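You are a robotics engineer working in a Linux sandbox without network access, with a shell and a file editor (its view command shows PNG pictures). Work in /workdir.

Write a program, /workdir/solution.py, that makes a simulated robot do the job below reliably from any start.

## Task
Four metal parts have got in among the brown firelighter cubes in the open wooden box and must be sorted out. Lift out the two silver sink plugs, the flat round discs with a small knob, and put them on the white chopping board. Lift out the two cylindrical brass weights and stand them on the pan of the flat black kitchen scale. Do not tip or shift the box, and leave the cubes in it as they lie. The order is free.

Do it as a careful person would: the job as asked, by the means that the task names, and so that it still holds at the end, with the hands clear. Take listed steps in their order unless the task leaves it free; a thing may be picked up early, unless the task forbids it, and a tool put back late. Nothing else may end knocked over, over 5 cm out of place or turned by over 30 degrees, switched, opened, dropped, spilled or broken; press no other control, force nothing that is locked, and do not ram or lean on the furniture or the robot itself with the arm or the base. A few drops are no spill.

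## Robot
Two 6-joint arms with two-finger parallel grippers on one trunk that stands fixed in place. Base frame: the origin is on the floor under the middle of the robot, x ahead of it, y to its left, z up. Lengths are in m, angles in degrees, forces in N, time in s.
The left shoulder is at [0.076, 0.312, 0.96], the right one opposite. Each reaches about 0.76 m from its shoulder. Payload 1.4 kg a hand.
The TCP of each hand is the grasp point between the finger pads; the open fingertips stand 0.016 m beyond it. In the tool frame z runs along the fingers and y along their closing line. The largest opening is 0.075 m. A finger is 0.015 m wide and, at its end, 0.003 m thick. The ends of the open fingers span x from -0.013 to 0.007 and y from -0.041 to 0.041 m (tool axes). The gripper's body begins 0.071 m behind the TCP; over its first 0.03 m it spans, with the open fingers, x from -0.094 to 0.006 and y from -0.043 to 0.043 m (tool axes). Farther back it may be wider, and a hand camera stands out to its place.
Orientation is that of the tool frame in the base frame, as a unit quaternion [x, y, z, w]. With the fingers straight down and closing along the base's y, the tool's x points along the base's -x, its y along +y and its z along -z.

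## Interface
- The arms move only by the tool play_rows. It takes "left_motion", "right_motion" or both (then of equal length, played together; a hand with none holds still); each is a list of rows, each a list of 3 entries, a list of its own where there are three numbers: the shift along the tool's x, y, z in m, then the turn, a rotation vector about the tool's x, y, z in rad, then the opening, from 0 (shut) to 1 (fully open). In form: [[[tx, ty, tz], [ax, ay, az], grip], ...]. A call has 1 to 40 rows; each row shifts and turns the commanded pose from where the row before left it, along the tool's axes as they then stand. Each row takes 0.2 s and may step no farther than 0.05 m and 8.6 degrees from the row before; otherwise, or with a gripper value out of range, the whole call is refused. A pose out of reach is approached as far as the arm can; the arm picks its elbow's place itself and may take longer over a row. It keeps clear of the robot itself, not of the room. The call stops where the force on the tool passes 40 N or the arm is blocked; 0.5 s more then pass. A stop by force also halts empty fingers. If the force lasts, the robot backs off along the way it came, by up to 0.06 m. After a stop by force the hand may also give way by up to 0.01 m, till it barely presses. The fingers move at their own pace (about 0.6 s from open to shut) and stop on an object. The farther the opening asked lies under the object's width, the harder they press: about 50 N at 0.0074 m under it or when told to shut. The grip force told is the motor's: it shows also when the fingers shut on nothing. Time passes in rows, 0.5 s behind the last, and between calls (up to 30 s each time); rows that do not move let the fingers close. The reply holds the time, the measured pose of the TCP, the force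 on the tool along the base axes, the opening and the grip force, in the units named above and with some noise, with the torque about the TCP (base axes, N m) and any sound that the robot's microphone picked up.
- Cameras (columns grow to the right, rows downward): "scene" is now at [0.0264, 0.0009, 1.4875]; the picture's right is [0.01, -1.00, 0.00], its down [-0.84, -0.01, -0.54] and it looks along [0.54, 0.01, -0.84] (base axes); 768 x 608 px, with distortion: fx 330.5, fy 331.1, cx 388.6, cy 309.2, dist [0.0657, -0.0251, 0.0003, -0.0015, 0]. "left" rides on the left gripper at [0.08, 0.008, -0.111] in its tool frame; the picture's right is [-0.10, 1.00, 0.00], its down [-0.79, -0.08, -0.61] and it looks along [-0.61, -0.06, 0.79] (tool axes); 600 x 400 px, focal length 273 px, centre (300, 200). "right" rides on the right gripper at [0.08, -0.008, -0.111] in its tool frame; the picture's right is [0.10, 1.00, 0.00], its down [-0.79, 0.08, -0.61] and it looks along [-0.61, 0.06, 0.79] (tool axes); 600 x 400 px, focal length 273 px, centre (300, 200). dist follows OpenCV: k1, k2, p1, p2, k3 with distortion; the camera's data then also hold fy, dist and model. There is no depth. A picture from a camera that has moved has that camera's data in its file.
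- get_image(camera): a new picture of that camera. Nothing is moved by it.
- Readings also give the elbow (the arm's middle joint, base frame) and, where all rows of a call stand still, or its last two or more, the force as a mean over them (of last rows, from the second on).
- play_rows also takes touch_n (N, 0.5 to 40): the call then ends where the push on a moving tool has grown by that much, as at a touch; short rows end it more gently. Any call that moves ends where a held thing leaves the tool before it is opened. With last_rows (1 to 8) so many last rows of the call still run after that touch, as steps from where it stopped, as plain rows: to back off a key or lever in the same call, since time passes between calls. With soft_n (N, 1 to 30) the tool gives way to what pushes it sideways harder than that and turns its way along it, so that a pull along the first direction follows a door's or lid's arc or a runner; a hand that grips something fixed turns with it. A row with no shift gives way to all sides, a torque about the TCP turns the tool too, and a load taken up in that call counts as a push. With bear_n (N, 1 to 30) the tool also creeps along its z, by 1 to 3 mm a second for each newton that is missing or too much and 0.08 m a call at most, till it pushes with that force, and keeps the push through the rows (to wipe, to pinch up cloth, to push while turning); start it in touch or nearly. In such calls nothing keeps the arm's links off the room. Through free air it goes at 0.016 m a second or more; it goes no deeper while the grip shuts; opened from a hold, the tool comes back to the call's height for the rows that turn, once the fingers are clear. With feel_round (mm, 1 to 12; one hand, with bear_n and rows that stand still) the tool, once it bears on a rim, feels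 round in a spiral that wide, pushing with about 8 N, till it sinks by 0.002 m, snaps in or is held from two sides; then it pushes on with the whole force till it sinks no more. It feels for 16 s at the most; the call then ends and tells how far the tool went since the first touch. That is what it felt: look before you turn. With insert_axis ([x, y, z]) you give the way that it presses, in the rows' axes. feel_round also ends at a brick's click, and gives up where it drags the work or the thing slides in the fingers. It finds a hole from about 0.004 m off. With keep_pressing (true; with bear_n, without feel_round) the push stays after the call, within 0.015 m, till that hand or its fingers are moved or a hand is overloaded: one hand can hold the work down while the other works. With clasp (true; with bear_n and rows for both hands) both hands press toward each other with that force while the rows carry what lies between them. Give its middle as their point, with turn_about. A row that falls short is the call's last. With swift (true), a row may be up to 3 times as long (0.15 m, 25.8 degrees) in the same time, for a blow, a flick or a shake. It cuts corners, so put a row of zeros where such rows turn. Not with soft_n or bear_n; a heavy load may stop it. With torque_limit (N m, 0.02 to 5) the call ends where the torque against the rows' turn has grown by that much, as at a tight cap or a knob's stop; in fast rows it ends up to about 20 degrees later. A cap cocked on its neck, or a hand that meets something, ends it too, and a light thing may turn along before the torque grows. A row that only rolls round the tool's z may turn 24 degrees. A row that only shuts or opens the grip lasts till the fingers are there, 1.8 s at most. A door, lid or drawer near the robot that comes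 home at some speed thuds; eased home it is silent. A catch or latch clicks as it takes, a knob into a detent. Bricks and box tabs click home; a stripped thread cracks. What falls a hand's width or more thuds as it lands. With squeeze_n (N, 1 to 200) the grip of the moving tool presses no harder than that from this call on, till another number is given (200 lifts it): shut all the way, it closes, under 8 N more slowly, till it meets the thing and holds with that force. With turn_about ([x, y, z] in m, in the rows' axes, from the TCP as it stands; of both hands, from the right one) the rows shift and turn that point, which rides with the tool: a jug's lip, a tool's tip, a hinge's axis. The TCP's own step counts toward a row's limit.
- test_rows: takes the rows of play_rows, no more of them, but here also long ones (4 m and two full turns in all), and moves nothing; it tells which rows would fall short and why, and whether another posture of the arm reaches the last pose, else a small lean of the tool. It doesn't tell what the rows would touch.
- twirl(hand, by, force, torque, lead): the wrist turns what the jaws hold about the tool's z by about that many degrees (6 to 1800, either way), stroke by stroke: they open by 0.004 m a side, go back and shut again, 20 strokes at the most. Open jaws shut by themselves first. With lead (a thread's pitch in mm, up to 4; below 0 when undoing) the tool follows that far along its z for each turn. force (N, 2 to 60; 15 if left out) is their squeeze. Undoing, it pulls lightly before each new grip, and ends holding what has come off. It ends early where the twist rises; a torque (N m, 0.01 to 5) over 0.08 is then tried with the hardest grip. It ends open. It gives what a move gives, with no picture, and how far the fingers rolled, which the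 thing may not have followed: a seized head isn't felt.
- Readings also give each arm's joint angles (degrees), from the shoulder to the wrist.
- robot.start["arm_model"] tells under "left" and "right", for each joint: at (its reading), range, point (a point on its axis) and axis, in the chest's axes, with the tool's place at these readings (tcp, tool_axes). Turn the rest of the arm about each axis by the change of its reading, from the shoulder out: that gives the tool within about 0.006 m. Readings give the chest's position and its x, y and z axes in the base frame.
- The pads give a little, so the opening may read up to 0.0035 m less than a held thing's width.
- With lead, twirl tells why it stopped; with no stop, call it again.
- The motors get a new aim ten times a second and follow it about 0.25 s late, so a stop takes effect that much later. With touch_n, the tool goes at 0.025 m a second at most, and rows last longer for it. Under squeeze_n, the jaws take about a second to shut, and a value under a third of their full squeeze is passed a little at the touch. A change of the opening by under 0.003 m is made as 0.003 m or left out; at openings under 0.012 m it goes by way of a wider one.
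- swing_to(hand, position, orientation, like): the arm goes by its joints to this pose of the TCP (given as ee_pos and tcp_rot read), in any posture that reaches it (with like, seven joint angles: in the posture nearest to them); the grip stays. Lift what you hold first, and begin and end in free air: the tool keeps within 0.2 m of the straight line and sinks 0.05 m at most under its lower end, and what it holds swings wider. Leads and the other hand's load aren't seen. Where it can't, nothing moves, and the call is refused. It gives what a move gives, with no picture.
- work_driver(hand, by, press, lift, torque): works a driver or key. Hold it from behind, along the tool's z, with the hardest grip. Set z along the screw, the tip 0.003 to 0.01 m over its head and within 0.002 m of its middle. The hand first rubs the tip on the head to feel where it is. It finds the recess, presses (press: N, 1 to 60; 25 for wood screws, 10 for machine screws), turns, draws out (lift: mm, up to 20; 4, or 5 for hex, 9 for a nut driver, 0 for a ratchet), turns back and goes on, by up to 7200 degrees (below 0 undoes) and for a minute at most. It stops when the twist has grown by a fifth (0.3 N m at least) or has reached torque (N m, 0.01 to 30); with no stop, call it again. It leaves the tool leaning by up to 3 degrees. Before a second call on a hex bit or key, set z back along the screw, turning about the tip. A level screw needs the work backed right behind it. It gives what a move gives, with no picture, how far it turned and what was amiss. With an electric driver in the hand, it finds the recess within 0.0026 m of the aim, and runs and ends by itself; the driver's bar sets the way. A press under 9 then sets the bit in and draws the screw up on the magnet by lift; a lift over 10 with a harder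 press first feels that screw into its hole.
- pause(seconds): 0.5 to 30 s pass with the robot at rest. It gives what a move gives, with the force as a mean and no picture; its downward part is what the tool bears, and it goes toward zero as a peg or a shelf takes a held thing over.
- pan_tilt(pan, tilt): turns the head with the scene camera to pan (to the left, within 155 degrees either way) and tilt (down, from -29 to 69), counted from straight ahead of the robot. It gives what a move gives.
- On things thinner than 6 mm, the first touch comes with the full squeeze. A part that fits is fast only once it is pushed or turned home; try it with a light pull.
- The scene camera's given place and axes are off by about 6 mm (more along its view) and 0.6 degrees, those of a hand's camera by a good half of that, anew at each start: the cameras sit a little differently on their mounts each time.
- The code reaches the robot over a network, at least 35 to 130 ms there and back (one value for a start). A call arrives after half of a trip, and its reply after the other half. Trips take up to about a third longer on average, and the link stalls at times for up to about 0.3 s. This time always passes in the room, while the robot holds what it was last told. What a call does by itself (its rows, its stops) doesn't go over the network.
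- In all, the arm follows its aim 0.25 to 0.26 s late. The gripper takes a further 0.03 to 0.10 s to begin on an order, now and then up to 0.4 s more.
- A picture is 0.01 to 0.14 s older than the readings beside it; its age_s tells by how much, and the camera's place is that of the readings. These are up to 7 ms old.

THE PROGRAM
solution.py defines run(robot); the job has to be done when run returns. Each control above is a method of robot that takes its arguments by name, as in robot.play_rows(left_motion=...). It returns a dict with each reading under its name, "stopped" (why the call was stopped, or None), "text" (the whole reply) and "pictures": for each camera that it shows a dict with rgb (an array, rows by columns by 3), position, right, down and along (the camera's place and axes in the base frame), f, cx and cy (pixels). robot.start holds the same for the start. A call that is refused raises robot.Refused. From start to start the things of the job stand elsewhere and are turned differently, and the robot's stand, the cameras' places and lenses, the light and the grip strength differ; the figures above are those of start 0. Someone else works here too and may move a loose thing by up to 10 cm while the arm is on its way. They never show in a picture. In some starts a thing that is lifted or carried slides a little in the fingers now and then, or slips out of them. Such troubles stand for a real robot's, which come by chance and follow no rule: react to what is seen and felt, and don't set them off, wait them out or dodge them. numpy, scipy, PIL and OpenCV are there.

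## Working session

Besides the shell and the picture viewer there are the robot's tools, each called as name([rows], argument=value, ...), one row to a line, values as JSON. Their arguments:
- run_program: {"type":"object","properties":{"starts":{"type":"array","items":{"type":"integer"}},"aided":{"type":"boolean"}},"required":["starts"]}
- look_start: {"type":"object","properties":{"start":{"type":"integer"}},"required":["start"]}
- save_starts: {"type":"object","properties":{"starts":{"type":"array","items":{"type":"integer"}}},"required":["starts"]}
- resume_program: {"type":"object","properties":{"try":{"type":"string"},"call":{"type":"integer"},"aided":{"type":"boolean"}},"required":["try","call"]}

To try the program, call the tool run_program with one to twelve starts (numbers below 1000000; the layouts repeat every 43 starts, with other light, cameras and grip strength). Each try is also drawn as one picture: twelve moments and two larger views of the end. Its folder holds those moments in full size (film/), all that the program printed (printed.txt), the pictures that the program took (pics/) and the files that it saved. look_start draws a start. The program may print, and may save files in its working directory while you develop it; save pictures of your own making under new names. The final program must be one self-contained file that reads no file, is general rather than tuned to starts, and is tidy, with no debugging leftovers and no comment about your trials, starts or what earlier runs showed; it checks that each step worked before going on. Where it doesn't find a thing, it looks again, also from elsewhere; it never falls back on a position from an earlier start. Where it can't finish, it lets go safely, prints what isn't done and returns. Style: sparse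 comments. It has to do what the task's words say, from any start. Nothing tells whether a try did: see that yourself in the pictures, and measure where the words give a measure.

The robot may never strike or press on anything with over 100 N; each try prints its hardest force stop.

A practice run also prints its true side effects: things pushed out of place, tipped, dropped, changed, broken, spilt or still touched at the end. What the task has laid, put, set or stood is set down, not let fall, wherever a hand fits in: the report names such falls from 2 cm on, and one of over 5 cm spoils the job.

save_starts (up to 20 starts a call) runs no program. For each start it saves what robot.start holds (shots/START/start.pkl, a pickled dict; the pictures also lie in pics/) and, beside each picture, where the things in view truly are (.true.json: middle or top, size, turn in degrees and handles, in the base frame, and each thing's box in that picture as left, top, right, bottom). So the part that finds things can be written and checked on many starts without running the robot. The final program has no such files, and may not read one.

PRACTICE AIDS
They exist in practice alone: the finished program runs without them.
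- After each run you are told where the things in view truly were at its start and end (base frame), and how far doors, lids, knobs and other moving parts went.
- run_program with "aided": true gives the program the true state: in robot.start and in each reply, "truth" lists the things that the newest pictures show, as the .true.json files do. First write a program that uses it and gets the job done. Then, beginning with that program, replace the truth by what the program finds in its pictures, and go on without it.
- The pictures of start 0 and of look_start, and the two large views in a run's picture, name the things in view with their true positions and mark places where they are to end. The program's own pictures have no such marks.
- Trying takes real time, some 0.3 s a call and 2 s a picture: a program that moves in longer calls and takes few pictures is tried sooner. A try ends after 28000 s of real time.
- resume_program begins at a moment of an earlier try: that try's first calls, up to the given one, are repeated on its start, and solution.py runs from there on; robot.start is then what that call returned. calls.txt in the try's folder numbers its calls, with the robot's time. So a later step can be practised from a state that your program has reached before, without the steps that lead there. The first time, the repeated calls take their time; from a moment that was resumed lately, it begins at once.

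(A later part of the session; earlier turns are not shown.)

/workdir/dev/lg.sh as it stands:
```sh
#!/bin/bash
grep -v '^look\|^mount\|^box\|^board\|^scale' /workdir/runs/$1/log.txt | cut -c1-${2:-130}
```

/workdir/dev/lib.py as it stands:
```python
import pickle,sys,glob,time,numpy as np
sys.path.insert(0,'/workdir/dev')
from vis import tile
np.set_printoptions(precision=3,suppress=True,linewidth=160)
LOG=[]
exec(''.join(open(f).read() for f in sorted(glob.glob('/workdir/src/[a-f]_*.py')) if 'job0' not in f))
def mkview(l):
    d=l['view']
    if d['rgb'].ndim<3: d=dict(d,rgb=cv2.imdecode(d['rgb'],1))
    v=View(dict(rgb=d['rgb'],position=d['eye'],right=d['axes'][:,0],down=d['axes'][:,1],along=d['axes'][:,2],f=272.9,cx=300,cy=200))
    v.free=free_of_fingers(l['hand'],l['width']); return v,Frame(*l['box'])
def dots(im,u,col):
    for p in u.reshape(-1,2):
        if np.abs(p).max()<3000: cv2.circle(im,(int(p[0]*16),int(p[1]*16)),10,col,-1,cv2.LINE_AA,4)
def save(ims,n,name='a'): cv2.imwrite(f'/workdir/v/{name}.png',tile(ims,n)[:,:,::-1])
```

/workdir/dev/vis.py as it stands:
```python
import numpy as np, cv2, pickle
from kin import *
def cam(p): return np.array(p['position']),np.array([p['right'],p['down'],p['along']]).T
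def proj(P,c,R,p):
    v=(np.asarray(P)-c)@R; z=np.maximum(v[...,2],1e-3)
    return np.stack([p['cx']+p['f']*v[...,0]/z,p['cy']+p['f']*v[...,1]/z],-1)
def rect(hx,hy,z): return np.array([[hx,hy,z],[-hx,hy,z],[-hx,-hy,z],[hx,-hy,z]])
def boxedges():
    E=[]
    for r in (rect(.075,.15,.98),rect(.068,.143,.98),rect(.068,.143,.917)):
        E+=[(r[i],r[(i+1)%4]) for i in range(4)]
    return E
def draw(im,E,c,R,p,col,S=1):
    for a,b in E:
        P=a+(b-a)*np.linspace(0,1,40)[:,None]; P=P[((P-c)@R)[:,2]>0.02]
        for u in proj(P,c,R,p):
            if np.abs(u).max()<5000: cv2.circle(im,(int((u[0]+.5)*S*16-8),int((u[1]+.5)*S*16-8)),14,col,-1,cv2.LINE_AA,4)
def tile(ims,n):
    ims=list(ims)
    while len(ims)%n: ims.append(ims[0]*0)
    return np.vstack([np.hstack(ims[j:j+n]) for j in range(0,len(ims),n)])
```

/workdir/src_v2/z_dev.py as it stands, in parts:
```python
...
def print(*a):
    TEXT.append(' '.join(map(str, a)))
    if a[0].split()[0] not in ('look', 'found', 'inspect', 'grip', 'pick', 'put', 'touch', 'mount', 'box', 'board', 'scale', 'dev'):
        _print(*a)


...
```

```bash
cd /workdir; dev/lg.sh 035_start0 | grep -v "dev park" | tail -12; echo; dev/lg.sh 035_start20 | grep -v "dev park" | sed -n 9,30p; cd dev; python - <<'E'
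from lib import *
L=pickle.load(open('/workdir/runs/035_start20/log.pkl','rb'))['looks']
for i,l in enumerate(L):
    t=[(t['centre'],t['tilt']) for t in l['view']['truth'] if t['name'].startswith('hund')]
    if i>8 and t: print(i,l['hand'],t,end='; ')
E
```

```text
dev truth []
dev changes [[73.0, -230.0], [-11.0, 90.0], [-18.0, 68.0]]
found plug 3 0.2 [  86.9 -234.   919. ]
found plug 3 0.23 [  85.4 -231.5  919. ]
pick plug right (0.018, 0) 38 37.3 11 [-1.5  2.5  0. ]
grip [ 0.3  0.4 -0.1] 0.0194 [ 0.5 -0.  -0.1]
put right 38 37.3 11 [ 0.561 -0.082  0.919  0.     0.     1.   ]
dev truth [('plug', [0.576, -0.08, 1.028], 4)]
touch [ 0.2  0.4 -0.1] 6.7
dev truth []
dev changes [[79.0, -213.0], [65.0, -261.0]]
found plug 1 0.18 [  79.3 -249.8  919. ]

pick small weight left (0.0145, 0) 38 12.5 11 [ 1. -1.  0.]
grip [ 0.1 -0.2 -0.8] 0.0232 [ 0.1  0.1 -1.1]
put left 38 24.1 10 [0.652 0.199 0.928 0.    0.    1.   ]
dev drop at [0.593 0.202 1.054]
The small weight has to be tried again: TEST DROP.
dev truth []
dev changes [[-11.0, 26.0]]
found small weight 3 0.24 [ 90.    9.1 910. ]
found large weight 1 0.21 [  1.  -29.5 917. ]
pick large weight left (0.016, 0) 38 12.7 11 [ 1.  -0.5  0. ]
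grip [ 0.2 -0.5 -0.8] 0.03 [ 0.1 -0.4 -2. ]
dev drop at [0.491 0.158 1.027]
The large weight has to be tried again: TEST DROP.
dev truth []
dev changes []
found large weight 6 0.25 [ -1.  -28.5 917. ]
found large weight 3 0.25 [ -1. -29. 917.]
pick large weight left (0.016, 0) 38 11.1 11 [ 0.  -0.5  0. ]
grip [ 0.8 -1.1 -0.8] 0.0297 [ 1.  -0.5 -1.2]
put left 38 25.3 10 [0.652 0.199 0.928 0.    0.    1.   ]
dev truth [('two ', [0.637, 0.194, 1.032], 5)]
touch [ 4.  -0.6 -0.5] 7.8
9 left [([0.49, 0.213, 0.935], 0)]; 10 scene [([0.579, 0.198, 0.928], 0)]; 11 left [([0.579, 0.198, 0.928], 0)]; 12 left [([0.579, 0.198, 0.928], 0)]; 13 left [([0.579, 0.198, 0.928], 0)]; 14 left [([0.579, 0.198, 0.928], 0)]; 15 left [([0.579, 0.198, 0.928], 0)]; 16 scene [([0.579, 0.198, 0.928], 0)]; 17 left [([0.579, 0.198, 0.928], 0)]; 18 left [([0.579, 0.198, 0.928], 0)]; 19 left [([0.579, 0.198, 0.928], 0)]; 
```

```bash
cd /workdir; ls; wc -l src/*; cat src/mk.sh; cat src/a_base.py
```

```text
dev
pics
runs
shots
solution.py
src
src_v1
src_v2
start0
v
  201 src/a_base.py
  259 src/b_see.py
  170 src/c_parts.py
  263 src/d_arm.py
  258 src/e_plan.py
  253 src/f_job.py
    5 src/mk.sh
   29 src/z_dev.py
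 1438 total
#!/bin/bash
cd /workdir/src
if [ "$1" = final ]; then cat [a-f]_*.py | grep -v '# DEV$' > ../solution.py
else cat [a-f]_*.py z_dev.py > ../solution.py; fi
cd ..; python -c "import solution"
"""Sorts two sink plugs and two brass weights out of a box of firelighters.

The head camera finds the box, the board and the scale. The box also serves as the
target on which each hand camera calibrates its arm and finds the parts.
"""
from dataclasses import dataclass
from functools import lru_cache, partial

import cv2
import numpy as np
from scipy.spatial.transform import Rotation

DEG = np.pi / 180
UP = np.array([0.0, 0.0, 1.0])

COUNTER = 0.91
FLOOR, CUBE_TOP, RIM = COUNTER + 0.007, COUNTER + 0.025, COUNTER + 0.07
BOARD_TOP, SCALE_TOP = COUNTER + 0.009, COUNTER + 0.018
BOX, WALL = np.array([0.075, 0.15]), 0.007
BOARD, SCALE = np.array([0.125, 0.175]), np.array([0.085, 0.11])
PAN, PAN_MIDDLE = np.array([0.073, 0.07]), np.array([0.0, 0.018, 0.0])


@dataclass(frozen=True)
class Grip:
    height: float  # of the pads' middle above the part's foot
    width: float
    cost: float = 0.0
    room: float = 0.013
    twist: float = 0.0  # a quarter turn for a disc that is taken by its faces
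    inset: float = 0.0  # of the pads' middle from the part's axis

    @property
    def opening(self):
        return self.width + self.room


@dataclass(frozen=True)
class Kind:
    name: str
    goal: str
    radius: float
    shoulder: float
    knob: float
    height: float
    slack: float  # how far it may lean as it is set down
    rests: tuple  # tilts at which it comes to rest
    grips: tuple
    profile: tuple  # radius, bottom and top of body, stem and knob


PLUG = Kind("plug", "board", 0.034, 0.008, 0.010, 0.026, 20 * DEG, (0, 18, 139),
            (Grip(0.018, 0.020), Grip(0.0232, 0.020, 3)),
            ((0.0335, 0.003, 0.006), (0.005, 0.008, 0.0195), (0.0096, 0.0215, 0.0245)))
HEAVY = Kind("large weight", "scale", 0.0155, 0.029, 0.0098, 0.045, 12 * DEG, (0, 90),
             (Grip(0.016, 0.031), Grip(0.025, 0.031, 1.5), Grip(0.044, 0.0196, 4)),
             ((0.0153, 0.0005, 0.0285), (0.0056, 0.029, 0.0375), (0.0094, 0.0395, 0.0435)))
LIGHT = Kind("small weight", "scale", 0.012, 0.0225, 0.0077, 0.036, 12 * DEG, (0, 90),
             (Grip(0.0145, 0.024), Grip(0.0195, 0.024, 1.5), Grip(0.037, 0.0154, 4)),
             ((0.0118, 0.0005, 0.022), (0.0043, 0.0225, 0.030), (0.0073, 0.032, 0.0345)))
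RIM_GRIPS = tuple(Grip(0.004, 0.007, 4, 0.02, twist * DEG, 0.026) for twist in (-90, 90))


@dataclass(eq=False)
class Part:
    kind: Kind
    foot: np.ndarray = None
    axis: np.ndarray = None
    seen: float = 0.0  # how plainly it showed; 0 once it may have moved
    laid: bool = False  # it was set down by hand
    dropped: bool = False  # it may lie anyhow
    failures: int = 0
    blocked: tuple = ()  # tool axes with which the hand did not get to it

    @property
    def upright(self):
        return self.axis[2] > 0.999

    @property
    def toppled(self):
        return self.axis[2] < 0.5

    @property
    def spot(self):
        return np.r_[self.foot, self.axis]

    @property
    def middle(self):
        return self.foot + self.axis * self.kind.height / 2


class Trouble(Exception):
    """A step did not work as planned."""


# ---------------------------------------------------------------- geometry

def about(axis, angle):
    i, j = (axis + 1) % 3, (axis + 2) % 3
    R = np.zeros(np.shape(angle) + (3, 3))
    R[..., axis, axis] = 1
    R[..., i, i] = R[..., j, j] = np.cos(angle)
    R[..., j, i], R[..., i, j] = np.sin(angle), -np.sin(angle)
    return R


rx, ry, rz = (partial(about, axis) for axis in range(3))


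def rot(vector):
    return cv2.Rodrigues(np.asarray(vector, float))[0]


def rotvec(matrix):
    return Rotation.from_matrix(matrix).as_rotvec()


def unit(v):
    return v / (np.linalg.norm(v, axis=-1, keepdims=True) + 1e-12)


def grid(*axes):
    return np.stack(np.meshgrid(*axes, indexing="ij"), -1).reshape(-1, len(axes))


def outside(local, half):
    """Signed distance from a centred rectangle."""
    x, y = np.abs(local[..., 0]) - half[0], np.abs(local[..., 1]) - half[1]
    return np.hypot(np.maximum(x, 0), np.maximum(y, 0)) + np.minimum(np.maximum(x, y), 0)


class Frame:
    """Place and heading of a thing on the counter; heights stay absolute."""

    def __init__(self, xy, yaw, score=0.0):
        self.origin, self.yaw, self.axes, self.score = np.array([xy[0], xy[1], 0.0]), yaw, rz(yaw), score

    def world(self, points):
        return points @ self.axes.T + self.origin

    def local(self, points):
        return (points - self.origin) @ self.axes

    def shift_from(self, other):
        return np.linalg.norm(self.origin - other.origin) + 0.15 * abs(np.sin(self.yaw - other.yaw))


# ---------------------------------------------------------------- kinematics

SIDE = {"left": 1, "right": -1}
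UPPER, FORE, FORE_BEND = 0.264, np.hypot(0.245, 0.06), np.arctan2(0.06, 0.245)
SHOULDER, WRIST, TCP = 0.02, 0.074, np.array([0.044, 0.0, 0.1663])
LEVEL = ry(90 * DEG)
LOWEST = np.array([-140, -80, 28, -83, 8, -112]) * DEG
HIGHEST = np.array([140, 110, 165, 83, 172, 112]) * DEG


def arm_base(hand):
    return np.array([0.06, 0.3 * SIDE[hand], 0.96])


def tool(heading, tilt, roll=0.0):
    """Tool axes for fingers tilted from straight down toward a heading."""
    return rz(heading) @ ry(np.pi / 2 - tilt) @ rx(roll) @ LEVEL


def forward(hand, q):
    s = SIDE[hand]
    R = rz(-s * q[0])
    p = arm_base(hand) + SHOULDER * R[:, 0]
    for angle, link in ((q[1], (0, 0, UPPER)), (q[2] - np.pi / 2, (0.245, 0, 0.06)), (q[3], (WRIST, 0, 0))):
        R = R @ ry(angle)
        p = p + R @ link
    R = R @ rz(s * (q[4] - np.pi / 2)) @ rx(-s * q[5]) @ LEVEL
    return p + R @ TCP, R


def inverse(hand, p, R):
    """Joint angles for poses; the elbow comes out straight for those too far."""
    s = SIDE[hand]
    w = p - R @ TCP - arm_base(hand)
    swing = np.arctan2(w[..., 1], w[..., 0])
    M = rz(-swing) @ R
    yaw, pitch = np.arcsin(M[..., 1, 2].clip(-1, 1)), np.arctan2(-M[..., 2, 2], M[..., 0, 2])
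    N = rz(-yaw) @ ry(-pitch) @ M
    u = np.hypot(w[..., 0], w[..., 1]) - SHOULDER - WRIST * np.cos(pitch)
    v = w[..., 2] + WRIST * np.sin(pitch)
    d = np.hypot(u, v).clip(0.05, UPPER + FORE - 1e-6)
    lift = np.arctan2(u, v) - np.arccos((UPPER**2 + d * d - FORE**2) / (2 * UPPER * d))
    elbow = np.pi + FORE_BEND - np.arccos((UPPER**2 + FORE**2 - d * d) / (2 * UPPER * FORE))
    return np.stack([-s * swing, lift, elbow, pitch - lift - elbow + np.pi / 2,
                     np.pi / 2 + s * yaw, -s * np.arctan2(N[..., 2, 1], N[..., 1, 1])], -1)


def camera_mount(hand):
    s = SIDE[hand]
    right, along = unit(np.array([-0.0978 * s, 0.9952, 0])), np.array([-0.6091, -0.0598 * s, 0.7908])
    along = unit(along - right * (right @ along))
    return np.array([0.0804, 0.0079 * s, -0.1108 - 0.0004 * s]), np.array([right, np.cross(along, right), along]).T
```

```bash
cd /workdir; cat src/f_job.py
```

```text
# ---------------------------------------------------------------- the job

HEAD_SPREAD = np.diag([0.6 * DEG] * 3 + [0.007] * 3) ** 2
HEAD_AIMS = ((-3, 48), (-20, 45), (15, 45), (0, 35), (0, 62))
THINGS = (("box", BOX, lambda view: find_box(view, HEAD_SPREAD * 1e-4)[0], 0.004),
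          ("board", BOARD, find_board, 0.012), ("scale", SCALE, find_scale, 0.012))
FOUND, PLAIN, CERTAIN = 0.095, 0.125, 0.18
MOST_FAILURES, MOST_ROUNDS = 6, 30


class Job:
    def __init__(self, robot):
        self.robot, self.scene = robot, Scene()
        self.arms = [Arm(robot, hand) for hand in SIDE]
        self.head_error = self.overview = None
        self.clues, self.turns = [], 0

    def head_view(self):
        view = View(self.robot.get_image(camera="scene")["pictures"]["scene"])
        if self.head_error is None:
            error = find_box(view, HEAD_SPREAD)[1]
            if error is None:
                return view
            self.head_error = error.reshape(2, 3) @ view.axes
        turn, shift = self.head_error @ view.axes.T
        view.axes, view.eye = rot(turn) @ view.axes, view.eye + shift
        LOG.append(dict(hand="scene", view=slim(view), box=self.scene.box, parts=[(p.kind.name, p.foot) for p in self.scene.parts]))  # DEV
        return view

    def find_things(self):
        scene = self.scene
        for pan, tilt in HEAD_AIMS:
            self.robot.pan_tilt(pan=pan, tilt=tilt)
            self.overview = self.head_view()
            found = [find(self.overview) for _, _, find, _ in THINGS]
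            if all(found):
                scene.box, scene.board, scene.scale = found
                return
        raise Trouble("the box, the board and the scale were not all found")

    def follow_things(self, view):
        """Keeps up with a box, board or scale that has been moved; tells whether one was."""
        moved = False
        for name, half, find, slack in THINGS:
            old, new = getattr(self.scene, name), find(view)
            if new and new.score > 0.8 * old.score and new.shift_from(old) > slack:
                print(f"The {name} has moved.")
                for part in self.scene.parts:
                    if part.seen and outside(old.local(part.foot), half) < 0:
                        part.foot, part.seen = part.foot + new.origin - old.origin, 0
                setattr(self.scene, name, new)
                moved = True
        return moved

    def survey(self, arm, points, count):
        """Views of the points from different sides; those that the box vouches for come first."""
        views, weights = [], np.ones(len(points))
        self.park(other_than=arm)
        arm.set_width(WIDEST)
        for _ in range(count + 2):
            self.turns += 1
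            pose, sight = arm.lookout(self.scene.box, points, weights, self.turns)
            arm.travel(pose)
            views.append(arm.look(self.scene.box))
            weights *= 1 - 0.8 * sight
            if sum(view.fitted for view in views) == count:
                break
        return [view for view in views if view.fitted] or views[:count]

    def park(self, other_than=None):
        for arm in self.arms:
            if arm is not other_than:
                arm.park()

    def nearest_arm(self, point):
        return min(self.arms, key=lambda arm: np.linalg.norm(point - arm_base(arm.hand)))

    def identify(self, part, views, places, any_pose):
        """Score, foot and axis of the best match above the places."""
        scene, kind = self.scene, part.kind
        feet = places[scene.from_others(places + 0.004 * UP, part) > kind.radius - 0.005]
        places = places[scene.from_others(places + 0.012 * UP, part) > 0.008]
        best = find_upright(views, scene.box, kind, feet) if len(feet) else (0, np.zeros(3), UP)
        print("found", kind.name, len(views), round(best[0], 2), (scene.box.local(best[1]) * 1000).round(1))  # DEV
        if any_pose and len(places) and best[0] < CERTAIN:
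            value, foot, axis = find_fallen(views, scene.box, kind, places)
            print("found fallen", round(value, 2), (scene.box.local(foot) * 1000).round(1), axis.round(2))  # DEV
            if axis[2] < np.cos(8 * DEG) and value > best[0] + (0.04 if part.dropped else 0.08):
                best = (value - 0.04, foot, axis)
        return best

    def inspect(self, part, arm):
        """Looks for a part where it was last known to be; a faint match has to be just there."""
        points = part.middle + 0.5 * (part.kind.radius + 0.01) * grid([-1, 1], [-1, 1], [-1, 1])
        places, views, part.seen = self.scene.places_round(part.middle, 0.02), [], 0
        any_pose = part.dropped or not part.upright
        for count in [3] if any_pose else [1, 2]:
            views += self.survey(arm, points, count)
            value, foot, axis = self.identify(part, views, places, any_pose)
            expected = part.laid or np.linalg.norm(foot - part.foot) < 0.006
            if value > (FOUND if expected and count > 1 else PLAIN):
                part.seen, part.foot, part.axis = value, foot, axis
                break

    def search(self):
        """Looks for the missing parts where something has changed, and all over the box."""
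        scene, corners = self.scene, grid([-0.02, 0.02], [-0.02, 0.02], [-0.01, 0.01])
        missing = [part for part in scene.parts if not part.seen]
        for clue in self.clues[:4] + [None]:
            if all(part.seen > CERTAIN for part in missing):
                break
            if clue is None:
                points, places = scene.floor_places(0.04), scene.floor_places(0.002)
                points = np.vstack([points, points + 0.025 * UP])
                views = [view for arm in self.arms for view in self.survey(arm, points, 3)]
            else:
                places, views = scene.places_round(clue, 0.04), self.survey(self.nearest_arm(clue), clue + corners, 3)
            for part in missing:
                best = self.identify(part, views, places, True)
                if best[0] > max(part.seen, FOUND):
                    part.seen, part.foot, part.axis = best

    def take_stock(self):
        """Brings what is known up to date."""
        scene = self.scene
        self.park()
        before, self.overview = self.overview, self.head_view()
        self.follow_things(self.overview)
        changes = changed_places(before, self.overview)
        print("dev changes", [(scene.box.local(c)[:2] * 1000).round().tolist() for c in changes if scene.inside_work_area(c) > -0.1])  # DEV
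        for part in scene.parts:
            if part.foot is not None:
                if not part.seen or np.any(np.linalg.norm(changes - part.middle, axis=1) < part.kind.radius + 0.012):
                    self.inspect(part, self.nearest_arm(part.foot))
        self.clues = [clue for clue in list(changes) + self.clues if scene.inside_work_area(clue) > -0.1
                      and outside(scene.box.local(clue), BOX) > 0 and scene.from_others(clue, None) > 0.02]
        self.search()
        for part in scene.parts:
            if not part.seen:
                part.foot, part.failures = None, part.failures + 1
        if all(part.seen for part in scene.parts):
            self.clues = []

    def pick(self, part, planned):
        scene, arm, kind, before = self.scene, planned.arm, part.kind, part.middle
        self.inspect(part, arm)
        if not part.seen or np.linalg.norm(part.middle - before) > 0.012:
            raise Trouble("it is no longer where it was")
        ways = scene.ways(arm, part, planned.grip)
        if not ways:
            raise Trouble("there is no room for the hand")
        way = min(ways, key=lambda w: w.cost + abs(w.angle - planned.angle) / (4 * DEG))
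        print("pick", kind.name, arm.hand, (way.grip.height, round(way.grip.twist / DEG)), round(way.angle / DEG), round(way.gap * 1000, 1), len(way.poses), ((part.middle - before) * 1000).round(1))  # DEV
        arm.set_width(way.grip.opening)
        arm.travel(way.poses[-1])
        arm.route = way.poses
        arm.step_to(way.poses[-1])
        arm.step_to(way.poses[-1])
        arm.look(scene.box)
        for pose in way.poses[::-1]:
            arm.sink_to(pose)
            if arm.push > 0.025:
                part.blocked += (way.poses[0][1],)
                raise Trouble("the hand is blocked")
        miss = arm.pose[0] - way.poses[0][0]
        for _ in range(8):
            before, miss = miss, arm.step_to(way.poses[0])
            if np.abs(miss).max() < 0.0013 and np.abs(miss - before).max() < 0.002:
                break
        arm.set_width(0)
        print("grip", (miss * 1000).round(1), arm.width, ((arm.pose[0] - way.poses[0][0]) * 1000).round(1))  # DEV
        if abs(arm.width - way.grip.width + 0.001) > 0.003:
            arm.let_go(max(way.grip.width, arm.width) + way.grip.room)
            raise Trouble("it is not in the fingers")
        if part.upright and part.foot[2] == FLOOR:
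            scene.stands.append((part.foot, kind))
        arm.load, part.laid, part.blocked = in_hand(kind, way.grip, way.angle), False, ()
        return way

    def put(self, part, picked, spots, costs=0.0):
        scene, arm, kind = self.scene, picked.arm, part.kind
        ways = scene.ways(arm, part, picked.grip, spots, costs, picked.angle)
        if not ways:
            raise Trouble("there is no room to set it down")
        way = min(ways, key=lambda w: w.cost + lean_cost(kind, picked.angle, w))
        print("put", arm.hand, round(way.angle / DEG), round(way.gap * 1000, 1), len(way.poses), way.spot.round(3))  # DEV
        arm.travel(way.poses[-1], 0.03)
        arm.step_to(way.poses[-1])
        if self.follow_things(self.head_view()):
            raise Trouble("something has been moved")
        arm.route, part.foot, part.axis = way.poses, way.spot[:3], way.spot[3:]
        arm.lower(way.poses[::-1])
        print("touch", ((arm.pose[0] - way.poses[0][0]) * 1000).round(1), round(arm.push * 1000, 1))  # DEV
        part.laid, part.dropped = True, not part.upright

    def move(self, part, planned, spot):
        """Takes a part to its goal or the given spot; failing that, back to where it was."""
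        arm, picked = planned.arm, self.pick(part, planned)
        for target in (spot, spot, part.spot):
            try:
                arm.withdraw()
                self.put(part, picked, *(self.scene.goal_spots(part.kind) if target is None else [target[None]]))
                break
            except Trouble as trouble:
                if not arm.holding:
                    self.clues.insert(0, arm.pose[0] * [1, 1, 0] + (COUNTER + 0.02) * UP)
                    part.foot, part.dropped = None, True
                    raise
                print(f"The {part.kind.name} is still in the hand: {trouble}.")
                part.failures += 1
        arm.let_go(picked.grip.opening)

    def next_move(self):
        """Does the easiest thing that is left; False when there is none."""
        scene = self.scene
        waiting = [part for part in scene.parts if not scene.done(part) and part.failures < MOST_FAILURES]
        plans = [(*scene.plan(self.arms, part), part) for part in waiting if part.seen]
        _, way, spot, part = min(plans, key=lambda plan: plan[0] + plan[3].failures, default=[None] * 4)
        if way is None:
            for *_, part in plans:  # out of reach, or mistaken: look afresh
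                part.foot, part.seen, part.dropped, part.failures = None, 0, False, part.failures + 2
            return any(part.failures < MOST_FAILURES for part in waiting)
        try:
            self.move(part, way, spot)
        except Trouble as trouble:
            print(f"The {part.kind.name} has to be tried again: {trouble}.")
            part.failures += 1
        way.arm.load, part.seen = None, 0
        return True

    def sort(self):
        for arm in self.arms:
            arm.unfold()
        self.find_things()
        for _ in range(MOST_ROUNDS):
            try:
                self.take_stock()
                if not self.next_move():
                    break
            except Trouble as trouble:
                print(f"Looking round was cut short: {trouble}.")
        self.park()


def run(robot):
    job = Job(robot)
    try:
        job.sort()
    except Trouble as trouble:
        print(f"Stopped: {trouble}.")
    for part in job.scene.parts:
        if not job.scene.done(part):
            print(f"Not done: a {part.kind.name} is not on the {part.kind.goal}.")
```

```bash
cd /workdir; cat src/d_arm.py src/e_plan.py
```

```text
# ---------------------------------------------------------------- arms

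PAD = np.array([0.0, 0.0, 0.006])
AIRBORNE = RIM + 0.018


def hand_shape(hand, width):
    """Points on the gripper and its camera, in tool axes."""
    z = np.arange(0.016, -0.072, -0.004)
    thick = np.interp(-z, [-0.016, 0, 0.01, 0.025, 0.046, 0.06], [0.003, 0.0045, 0.007, 0.0125, 0.0215, 0.026])
    top = np.interp(-z, [-0.016, -0.005, 0.015, 0.03, 0.06], [0.003, -0.012, -0.026, -0.043, -0.07])
    fingers = [np.c_[x + 0 * z, s * (width / 2 + y) + 0 * z, z]
               for s in (-1, 1) for x, y in ((0.007, 0), (0.007, thick), (top, 0.002))]
    eye, axes = camera_mount(hand)
    body = grid([0.006, -0.094], np.linspace(-0.05, 0.05, 5), [-0.071, -0.101])
    stalk = grid(np.arange(-0.01, 0.08, 0.008), eye[1] + np.array([-0.008, 0.008]), [-0.107, -0.125])
    side = np.array([-0.0145, 0, 0.0145])
    return np.vstack(fingers + [body, stalk, eye + (grid(side, side, side[::2]) - [0, 0, 0.012]) @ axes.T])


def placed(pose, points):
    return pose[0][..., None, :] + points @ np.swapaxes(pose[1], -1, -2)


class Arm:
    """One arm. Poses are true ones; the gap to the readings is learnt from views of the box."""

    PRIOR = np.array([1.6 * DEG] * 6 + [1.0 * DEG] * 3 + [0.006] * 3 + [0.007] * 3)
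    DRIFT = np.array([0.0] * 6 + [0.2 * DEG] * 3 + [0.001] * 3 + [0.0] * 3)

    def __init__(self, robot, hand):
        self.robot, self.hand = robot, hand
        self.errors, self.spread, self.misfits = np.zeros(15), np.diag(self.PRIOR**2), 0
        self.camera_shift, self.finger_views = np.zeros(3), []
        self.grip, self.load, self.route, self.parked = 1.0, None, [], False
        self.take_in(robot.start)
        self.command, self.lag = self.q, np.zeros(6)

    def take_in(self, reply):
        axes = Rotation.from_quat(reply[self.hand + "_tcp_rot"]).as_matrix()
        self.q = inverse(self.hand, np.array(reply[self.hand + "_ee_pos"]), axes)
        self.width = reply[self.hand + "_width"]

    def pose_at(self, q, errors=None):
        e = self.errors if errors is None else errors
        p, R = forward(self.hand, q + e[:6])
        true = R @ rot(e[6:9])
        return p + R @ e[9:12] + e[12:] - true @ self.camera_shift, true

    def joints_for(self, pose):
        e = self.errors
        R = pose[1] @ rot(e[6:9]).T
        p = pose[0] + pose[1] @ self.camera_shift - R @ e[9:12] - e[12:]
        return inverse(self.hand, p, R) - e[:6]

    def true_joints(self, pose):
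        return inverse(self.hand, pose[0] - self.errors[12:], pose[1])

    def spare(self, pose):
        """How far the nearest joint, as read or in truth, is from its limit."""
        q = np.stack([self.joints_for(pose), self.true_joints(pose)])
        return np.minimum(q - LOWEST, HIGHEST - q).min((0, -1))

    @property
    def pose(self):
        return self.pose_at(self.q)

    def shape(self):
        return np.vstack([hand_shape(self.hand, self.width)] + ([self.load] if self.holding else []))

    @property
    def holding(self):
        return self.load is not None and self.width > 0.003

    def run_rows(self, rows):
        self.parked = False
        for first in range(0, len(rows), 40):
            try:
                reply = self.robot.play_rows(**{self.hand + "_motion": rows[first:first + 40]})
            except self.robot.Refused as refusal:
                reply = dict(self.robot.pause(seconds=0.5), stopped=refusal)
            self.take_in(reply)
            REPLIES.append((len(STEPS), self.hand, reply["text"]))  # DEV
            if reply["stopped"]:
                self.command = self.q
                raise Trouble(f"the {self.hand} arm stopped: {reply['stopped']}")
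            if "out of reach" in reply["text"]:  # the robot then aims for the axes that the hand has
                self.command = inverse(self.hand, forward(self.hand, self.command)[0], forward(self.hand, self.q)[1])
            if self.load is not None and not self.holding:
                raise Trouble("the part has slipped out")

    def unseen(self, q):
        """Joint motion that the readings hide; it is large near full stretch and follows slowly."""
        true = self.true_joints(self.pose_at(q))
        bend = min(q[2], true[2]) - FORE_BEND
        return np.r_[true - q, np.sqrt(bend**2 + 0.35) - bend]

    def steer(self, way, step):
        """Leads the arm through joint readings, allowing for its lag."""
        rows, unseen = [], self.unseen(self.q)
        for q in way:
            command = q + self.lag
            command[2] = max(command[2], FORE_BEND + 4 * DEG)
            (p0, R0), (p1, R1) = forward(self.hand, self.command), forward(self.hand, command)
            turn, before, unseen = rotvec(R0.T @ R1), unseen, self.unseen(q)
            n = 1 + int(max(np.linalg.norm(p1 - p0) / step, np.linalg.norm(turn) / (7 * DEG),
                            np.abs(unseen - before).max() / (0.8 * DEG)))
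            rows += [[((R0 @ rot(turn * i / n)).T @ (p1 - p0) / n).tolist(), (turn / n).tolist(), self.grip]
                     for i in range(n)]
            self.command = command
        self.run_rows(rows)

    def step_to(self, pose, step=0.008):
        """One move; part of what the arm misses it by is made up in the next."""
        q = self.joints_for(pose)
        self.steer([q], step)
        self.lag = np.clip(self.lag + 0.6 * (q - self.q), -6 * DEG, 6 * DEG)
        STEPS.append((self.hand, q, self.command, self.q, self.pose[0] - pose[0], self.holding))  # DEV
        return self.pose[0] - pose[0]

    def sink_to(self, pose):
        """A step down among things, after which the hand has to be over its aim."""
        if all(np.linalg.norm(self.step_to(pose)[:2]) > 0.008 for _ in range(3)):
            raise Trouble("the hand is off its course")

    @property
    def push(self):
        """How far the command lies below the hand."""
        return forward(self.hand, self.q)[0][2] - forward(self.hand, self.command)[0][2]

    def lower(self, poses):
        """Follows the poses down and goes on till what is held rests on something."""
        bottom, axes = poses[-1]
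        trail = []
        for pose in poses + [(bottom - k * 0.003 * UP, axes) for k in range(1, 12)]:
            (self.step_to if trail else self.sink_to)(pose)
            height, push = self.pose[0][2] - bottom[2], self.push
            if height < 0.03:
                stalled = any(push - p > max(0.012, 3 * abs(z - height)) for z, p in trail[:-1])
                if stalled and push > max(0.004, height) and height < min(trail)[0] + 0.003:
                    return
                trail.append((height, push))
            elif push > 0.03:
                break
        raise Trouble("the part did not come to rest where it should")

    def travel(self, pose, step=0.04):
        """Goes by the joints, with everything kept above the box."""
        start, end, shape = self.q, self.joints_for(pose), self.shape()
        n = 1 + int(max(np.abs(end - start).max() / (6 * DEG), np.linalg.norm(pose[0] - self.pose[0]) / step))
        way = [start + (end - start) * i / n for i in range(1, n + 1)]
        for q in way[:-1]:
            while placed(self.pose_at(q), shape)[:, 2].min() < AIRBORNE:
                q[1] -= 0.3 * DEG
        self.lag = np.array([0, -0.5, -0.5, 0, 0, 0]) * DEG * (2 if self.holding else 1)
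        self.steer(way, 0.045)

    def set_width(self, width):
        self.grip = min(1.0, width / WIDEST)
        self.run_rows([[[0, 0, 0], [0, 0, 0], self.grip]])

    def withdraw(self):
        """Goes up what is left of the way it came down."""
        for pose in self.route[1:]:
            if pose[0][2] > self.pose[0][2]:
                self.step_to(pose)
        for pose in self.route[-1:]:
            self.step_to(pose)
        self.route = []

    def let_go(self, width):
        self.load, self.lag = None, np.zeros(6)
        self.set_width(width)

    def unfold(self):
        p, R = self.pose
        self.steer([self.joints_for((np.array([p[0] - 0.03, p[1], max(p[2], AIRBORNE + 0.03)]), R @ ry(-0.4)))], 0.03)
        self.park()

    def park(self):
        heading = 30 * DEG * SIDE[self.hand]
        if not self.parked:
            self.withdraw()
            self.travel((arm_base(self.hand) + rz(heading) @ [0.26, 0, 0.16], tool(heading, 45 * DEG)))
            (p0, R0), (p1, R1) = forward(self.hand, self.command), forward(self.hand, self.q)
            print("dev park", self.hand, ((p1 - p0) * 1000).round(), (rotvec(R1 @ R0.T) / DEG).round(1))  # DEV
            if np.linalg.norm(p1 - p0) > 0.014 or np.linalg.norm(rotvec(R1 @ R0.T)) > 1.8 * DEG:
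                self.command = self.q  # the robot has reset its aim meanwhile
        self.parked = True

    def snap(self):
        """A picture, posed as well as is known, and the joint angles that go with it."""
        view = View(self.robot.get_image(camera=self.hand)["pictures"][self.hand])
        view.free = free_of_fingers(self.hand, self.width)
        eye, axes = camera_mount(self.hand)
        R = view.axes @ axes.T
        q = inverse(self.hand, view.eye - R @ eye, R)
        if self.width > WIDEST - 0.001 and len(self.finger_views) < 4:
            self.finger_views.append(view)
            self.camera_shift = fit_mount(self.hand, self.finger_views)
        self.pose_view(view, q)
        return view, q

    def pose_view(self, view, q):
        (p, R), (eye, axes) = self.pose_at(q), camera_mount(self.hand)
        view.eye, view.axes = p + R @ (eye + self.camera_shift), R @ axes

    def look(self, box):
        """Takes a picture, and learns from it where the box shows well enough."""
        view, q = self.snap()
        p, R = self.pose_at(q)
        J = np.array([np.r_[rotvec(R1 @ R.T), p1 - p] / 1e-5
                      for p1, R1 in (self.pose_at(q, self.errors + 1e-5 * e) for e in np.eye(15))]).T
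        spread = self.spread + np.diag((self.DRIFT if self.misfits < 3 else self.PRIOR) ** 2)
        expected = J @ spread @ J.T
        fits = [fit_box(view, box, p, expected, (10, 6, 4, 3, 3))]
        if fits[0][2] < 0.85:
            for turn in likely_turns(view, box, 3):
                start = np.r_[turn, (view.eye - p) - rot(turn) @ (view.eye - p)]
                fits.append(fit_box(view, box, p, expected, (14, 10, 6, 4, 3, 3), start))
        x, information, share, count = max(fits, key=lambda fit: fit[3])
        surprise = np.sqrt(x @ np.linalg.solve(expected, x))
        print("look", self.hand, len(fits), round(share, 2), count, round(surprise, 1), (x[:3] / DEG).round(1), (x[3:] * 1000).round(1))  # DEV
        LOG.append(dict(hand=self.hand, q=q, view=slim(view), box=box, share=share, width=self.width))  # DEV
        self.misfits = 0 if share > 0.75 and surprise < 9 else self.misfits + 1
        if share < 0.6 or count < 40 or surprise > 9:
            return view
        gain = spread @ J.T @ np.linalg.inv(expected)
        left_over = np.linalg.inv(information + np.linalg.inv(expected))
        self.errors = self.errors + gain @ x
        self.spread = spread - gain @ (expected - left_over) @ gain.T
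        self.pose_view(view, q)
        view.fitted = True
        LOG[-1]["view"] = slim(view)  # DEV
        return view

    def lookout(self, box, points, weights, turn=0):
        """The pose from which the camera best sees the points and the box, and how well it sees each."""
        rng = np.random.default_rng(turn)
        free = cv2.erode(free_of_fingers(self.hand, WIDEST), np.ones((31, 31), np.uint8))
        shape, base, (eye, _) = hand_shape(self.hand, WIDEST), arm_base(self.hand), camera_mount(self.hand)
        outline = grid([-1, 0, 1], [-1, -0.5, 0, 0.5, 1])
        outline = outline[np.abs(outline).max(1) == 1] * BOX
        rim = box.world(np.c_[outline, np.full(len(outline), RIM)])
        middle = weights @ points / weights.sum()
        bearing = np.arctan2(*(middle - base)[1::-1])
        swing, back, z, yaw, tilt, roll = rng.uniform([-25, 0.0, 1.03, -45, 10, -105],
                                                      [25, 0.28, 1.19, 45, 75, 105], (20000, 6)).T
        radius = min(np.linalg.norm((middle - base)[:2]), 0.7) - back
        p = base + rz(bearing + swing * DEG)[:, :, 0] * radius[:, None] + (z - base[2])[:, None] * UP
        R = tool(bearing + (swing + yaw) * DEG, tilt * DEG, roll * DEG)
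        fine = (self.spare((p, R)) > 0) & (self.joints_for((p, R))[:, 2] > 45 * DEG)
        fine[fine] = placed((p[fine], R[fine]), shape[::3])[..., 2].min(1) > AIRBORNE + 0.025
        p, R, roll = p[fine], R[fine], roll[fine]
        shown = sample(free, hand_pixels(self.hand, (np.vstack([points, rim]) - p[:, None]) @ R))
        eyes = (p + R @ eye)[:, None]
        near = np.minimum(1, 0.19 / np.linalg.norm(eyes - points, axis=2))
        sight = shown[:, :len(points)] * in_sight(box, eyes, points) * near
        framed = np.minimum(shown[:, len(points):].mean(1), 0.85)
        k = np.argmax(sight @ weights / weights.sum() + 0.8 * framed - np.abs(roll) / 500)
        return (p[k], R[k]), sight[k]


# ---------------------------------------------------------------- planning

SWERVES, TILTS, SKEWS = np.arange(-48, 49, 8) * DEG, np.arange(2, 70, 2) * DEG, np.arange(-30, 31, 10) * DEG
RISES = np.array([0, 3, 7, 13, 21, 31, 43, 55, 67, 79, 91, 103, 115, 127, 139]) / 1000
RELAY_COST = 3.0
MOST_LEAN = 35 * DEG  # from this a part still rights itself


@dataclass
class Way:
    """Poses from a part's place up into free air."""
    arm: Arm
    grip: Grip
    spot: np.ndarray  # the part's foot and axis
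    angle: float  # between the fingers and that axis
    poses: list
    cost: float
    gap: float


def part_shape(kind):
    """The middle of a part's foot, then points round its body."""
    turns = np.arange(12) * 30 * DEG
    rings = [np.c_[kind.radius * np.cos(turns), kind.radius * np.sin(turns), np.full(12, z)]
             for z in (0.0, kind.shoulder)]
    return np.vstack([np.zeros(3)] + rings)


def in_hand(kind, grip, angle):
    return (part_shape(kind) - [-grip.inset, 0, grip.height]) @ tool(0.0, angle, grip.twist) + PAD


def standing(feet):
    return np.c_[feet, np.tile(UP, (len(feet), 1))]


def above(side, top):
    """Distance from a prism, given the distances from its side and its top."""
    return np.hypot(np.maximum(side, 0), np.maximum(top, 0)) + np.minimum(np.maximum(side, top), 0)


class Scene:
    def __init__(self):
        self.box = self.board = self.scale = None
        self.parts = [Part(kind) for kind in (PLUG, PLUG, HEAVY, LIGHT)]
        self.stands = []

    def ground(self, points):
        things = ((self.box, BOX), (self.scale, SCALE), (self.board, BOARD))
        return np.select([outside(f.local(points), half) < 0 for f, half in things], [FLOOR, SCALE_TOP, BOARD_TOP], COUNTER)

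    def places_round(self, point, reach, step=0.002):
        g = np.arange(-reach, reach + 1e-6, step)
        places = point + grid(g, g, [0])
        places[:, 2] = self.ground(places)
        return places

    def floor_places(self, step):
        xs, ys = (np.arange(-round(h / step), round(h / step) + 1) * step for h in BOX - WALL - 0.012)
        return self.box.world(grid(xs, ys, [FLOOR]))

    def from_others(self, points, moving):
        """Distance from the other parts."""
        gap = np.full(points.shape[:-1], np.inf)
        for part in self.parts:
            if part is not moving and part.seen:
                offset, kind = points - part.foot, part.kind
                z = offset @ part.axis
                r = np.sqrt(np.maximum((offset * offset).sum(-1) - z * z, 0))
                for radius, top in ((kind.radius, kind.shoulder), (kind.knob, kind.height)):
                    gap = np.minimum(gap, above(r - radius, np.maximum(z - top, -z)))
        return gap

    def clearance(self, points, low, moving):
        """Gaps to the surroundings; points marked low may come near what the part stands on."""
        z, from_box = points[..., 2], outside(self.box.local(points), BOX - WALL / 2)
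        gap = np.minimum(above(np.abs(from_box) - WALL / 2, z - RIM), self.from_others(points, moving))
        points, z = points[..., ~low, :], z[..., ~low]
        gap[..., ~low] = np.min([gap[..., ~low], z - COUNTER, above(from_box[..., ~low], z - CUBE_TOP),
                                 above(outside(self.scale.local(points), SCALE), z - SCALE_TOP - 0.002),
                                 above(outside(self.board.local(points), BOARD), z - BOARD_TOP)], 0)
        return gap

    def goal_spots(self, kind):
        """Places to set a part down, with costs that favour the middle but leave room for a second."""
        if kind.goal == "scale":
            xy = grid(*[[-0.044, -0.03, -0.015, 0, 0.015, 0.03, 0.044]] * 2)
            xy = xy[np.abs(xy).max(1) > 0.025]
            cost = (np.abs(xy) > 0.04).sum(1) * 0.6
            return standing(self.scale.world(np.c_[xy, np.full(len(xy), SCALE_TOP)] + PAN_MIDDLE)), cost
        xy = grid([-0.078, -0.055, 0, 0.055, 0.078], [-0.128, -0.105, -0.055, 0, 0.055, 0.105, 0.128])
        cost = (np.abs(xy) > BOARD - 0.06).sum(1) * 1.2
        return standing(self.board.world(np.c_[xy, np.full(len(xy), BOARD_TOP)])), cost

    def done(self, part):
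        if not (part.seen and part.laid and part.upright):
            return False
        if part.kind.goal == "scale":
            return outside(self.scale.local(part.foot) - PAN_MIDDLE, PAN) < -part.kind.radius
        return outside(self.board.local(part.foot), BOARD) < -part.kind.radius

    def inside_work_area(self, point):
        """How far a point lies inside the outline round box, board and scale."""
        corners = [frame.world(grid([-1, 1], [-1, 1], [0]) * np.r_[half, 0])[:, :2]
                   for frame, half in ((self.box, BOX), (self.board, BOARD), (self.scale, SCALE))]
        return cv2.pointPolygonTest(cv2.convexHull(np.vstack(corners).astype(np.float32)), tuple(point[:2]), True)

    def resting_places(self, radius):
        """Free places in and near the box where a part can be left for a new grip."""
        spots = [foot for foot, kind in self.stands if kind.radius >= radius]
        for spot in self.box.world(grid(np.arange(-0.24, 0.25, 0.03), np.arange(-0.33, 0.34, 0.03), [0])):
            from_box, from_board, from_scale = (outside(frame.local(spot), half) - radius for frame, half in
                                                ((self.box, BOX), (self.board, BOARD), (self.scale, SCALE)))
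            on_pan = outside(self.scale.local(spot) - PAN_MIDDLE, PAN) < -radius
            on_board = from_board < -2 * radius - 0.015
            on_counter = self.inside_work_area(spot) > radius and min(from_board, from_scale) > 0.015
            if 0.015 < from_box < 0.14 and (on_pan or on_board or on_counter):
                spots.append(np.r_[spot[:2], self.ground(spot)])
        return np.array(spots).reshape(-1, 3)

    def lying_spots(self, kind):
        """Spots on which a toppled weight can be laid crosswise."""
        places = self.resting_places(PLUG.radius + 0.001)
        axes = rz(np.array([-125, -90, -55, 55, 90, 125]) * DEG)[:, :, 0]
        return np.array([np.r_[place - axis * kind.height / 2 + kind.radius * UP, axis]
                         for place in places[::1 + len(places) // 8] for axis in axes]).reshape(-1, 6)

    def ways(self, arm, part, grip, spots=None, costs=0.0, gripped_at=None, per_spot=False):
        """For each tilt, the cheapest way between free air and the part, as it lies or on one of the spots."""
        kind, skews, snug, blocked = part.kind, [0], 0.0, ()
        if spots is None:
            spots, skews, blocked = part.spot[None], SKEWS, part.blocked
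            body = part.foot + part_shape(kind) @ axes_along(part.axis, np.array([0.6, 0.8, 0.01])).T
            snug = max(0, 0.009 - self.clearance(body, np.ones(len(body), bool), part).min())
        elif grip.twist:
            gripped_at = np.pi / 2
        k, swerve, tilt, skew = grid(np.arange(len(spots)), SWERVES, TILTS, skews).T
        k = k.astype(int)
        foot, axis = spots[k, :3], spots[k, 3:]
        heading = np.arctan2(*(foot - arm_base(arm.hand)).T[1::-1]) + swerve
        x, y, _ = np.einsum("ni,nij->jn", axis, tool(heading, tilt))
        roll = skew + (np.arctan2(-y, -x) if grip.twist else np.arctan(y / (x + 1e-9)))
        x, askew, z = np.einsum("ni,nij->jn", axis, tool(heading, tilt, roll))
        roll = (roll + grip.twist + np.pi) % (2 * np.pi) - np.pi
        R, angle = tool(heading, tilt, roll), np.arctan2(-x, -z)
        if gripped_at is None:
            if grip.twist:
                askew, angle = np.hypot(askew, z), np.full(len(k), np.pi / 2)
            load, pad = in_hand(kind, grip, angle), foot + grip.height * axis - grip.inset * R[..., 2]
        else:
            load = in_hand(kind, grip, np.full(len(k), gripped_at))
            hanging = (load - PAD) @ np.swapaxes(R, 1, 2)
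            pad = np.c_[foot[:, :2] - hanging[:, 0, :2], self.ground(foot) - hanging[..., 2].min(1)]
        hand = hand_shape(arm.hand, grip.opening)
        low = np.r_[(hand[:, 2] > -0.022), np.ones(load.shape[1], bool)]
        allowed = np.r_[np.zeros(len(hand)), np.full(load.shape[1], snug)]

        def pose_of(rows, pad, tilt):
            R = tool(heading[rows], tilt, roll[rows])
            return pad - R @ PAD, R

        def points_of(rows, pose):
            return np.concatenate([placed(pose, hand), placed(pose, load[rows])], 1)

        def gap_of(points):
            return (self.clearance(points, low, part) + allowed).min(-1)

        def price(gap):
            return np.where(gap > 0.0015, (np.maximum(0.011 - gap, 0) / 0.003) ** 2, np.inf)

        tips = placed((pad - R @ PAD, R), hand[hand[:, 2] > 0.013])
        sunk = self.ground(pad) - tips[..., 2].min(1)
        if kind is PLUG and gripped_at is None and not grip.twist:
            sunk = np.maximum(sunk, 0.0055 - np.einsum("nki,ni->nk", tips - foot[:, None], axis).min(1))
        sunk = np.maximum(sunk, 0)
        pad = pad + sunk[:, None] * UP
        spare = arm.spare((pad - R @ PAD, R))
        cost = (np.broadcast_to(costs, len(spots))[k] + 0.5 * (swerve / (40 * DEG)) ** 2
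                + 0.5 * (tilt / (60 * DEG)) ** 2 + 0.5 * (roll / (60 * DEG)) ** 2
                + np.maximum(1 - spare / (12 * DEG), 0) ** 2 + (askew / 0.17) ** 2 + (sunk / 0.004) ** 2
                + sum(4 * np.exp(-4 * ((R - axes) ** 2).sum((1, 2))) for axes in blocked))
        rows = np.flatnonzero((spare > 0) & (sunk < 0.009) & (np.abs(askew) < 0.4))
        rough = cost[rows] + np.concatenate([price(gap_of(points_of(r, pose_of(r, pad[r], tilt[r]))))
                                             for r in np.array_split(rows, len(rows) // 1000 + 1)])
        rows = rows[np.argsort(rough)[:np.isfinite(rough).sum()]]
        if not len(rows):
            return []
        group = tilt + 2 * k * per_spot
        rows = np.concatenate([rows[group[rows] == g][:2 if per_spot else 10] for g in np.unique(group[rows])])
        slope, rows = np.tile([0, 0.3, 0.7], len(rows)), np.repeat(rows, 3)

        away, closing = UP - slope[:, None] * rz(heading[rows])[:, :, 0], R[rows, :, 1]
        along_pads = unit(away - closing * (away * closing).sum(1, keepdims=True)) * np.hypot(1, slope)[:, None]
        tilts, gap, steps = tilt[rows], np.full(len(rows), np.inf), []
        rising, length = np.ones(len(rows), bool), np.zeros(len(rows), int)
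        for rise in RISES:
            at = pad[rows] + rise * away + min(rise, 0.031) * (along_pads - away)
            while True:
                pose = pose_of(rows, at, tilts)
                short = rising & (arm.spare(pose) < 0)
                if not np.any(short & (tilts < 80 * DEG)):
                    break
                tilts = tilts + short * DEG
            points = points_of(rows, pose)
            gap[rising] = np.minimum(gap[rising], gap_of(points[rising]))
            gap[short] = 0
            length += rising
            rising &= ~short & (points[..., 2].min(1) < AIRBORNE)
            steps.append(pose)
        total = cost[rows] + price(gap * ~rising) + 0.3 * slope + 0.5 * ((tilts - tilt[rows]) / (20 * DEG)) ** 2
        best = {}
        for i in np.argsort(-total):
            if np.isfinite(total[i]):
                poses = [(p[i], R[i]) for p, R in steps[:length[i]]]
                best[group[rows[i]]] = Way(arm, grip, spots[k[rows[i]]], angle[rows[i]], poses, total[i], gap[i])
        return list(best.values())

    def plan(self, arms, part):
        """The cheapest way to move a part toward its goal: cost, pick, and the spot to leave it on, if any."""
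        kind, goal, best = part.kind, self.goal_spots(part.kind), (np.inf, None, None)
        grips = kind.grips + (RIM_GRIPS if kind is PLUG and part.toppled else ())
        picks, puts = [], []
        for grip in grips:
            if grip.cost < best[0]:
                for arm in arms:
                    picks += self.ways(arm, part, grip)
                    puts += self.ways(arm, part, grip, *goal)
                best = (*best_pair(kind, picks, puts), None)
        if best[0] < RELAY_COST + 2 or not (picks and puts):
            return best
        spots = standing(self.resting_places(kind.radius))
        if kind is not PLUG and part.toppled:
            spots = np.vstack([spots, self.lying_spots(kind)])
        stops = [way for arm in {way.arm for way in picks + puts} for grip in grips if len(spots)
                 for way in self.ways(arm, part, grip, spots, per_spot=True)]
        for spot in spots:
            there = [way for way in stops if np.array_equal(way.spot, spot)]
            cost, pick = best_pair(kind, picks, there)
            cost += best_pair(kind, [way for way in there if not way.grip.twist], puts)[0]
            best = min(best, (cost + RELAY_COST + 5 * max(0, outside(self.box.local(spot[:3]), BOX)), pick, spot), key=first)
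        return best


def first(items):
    return items[0]


def lean_cost(kind, gripped_at, put):
    lean = abs(put.angle - gripped_at)
    return 2.5 * (lean / kind.slack) ** 2 if lean < MOST_LEAN else np.inf


def best_pair(kind, picks, puts):
    pairs = [(pick.cost + put.cost + pick.grip.cost + lean_cost(kind, pick.angle, put), pick)
             for pick in picks for put in puts if pick.arm is put.arm and pick.grip == put.grip]
    return min([(np.inf, None)] + pairs, key=first)
```

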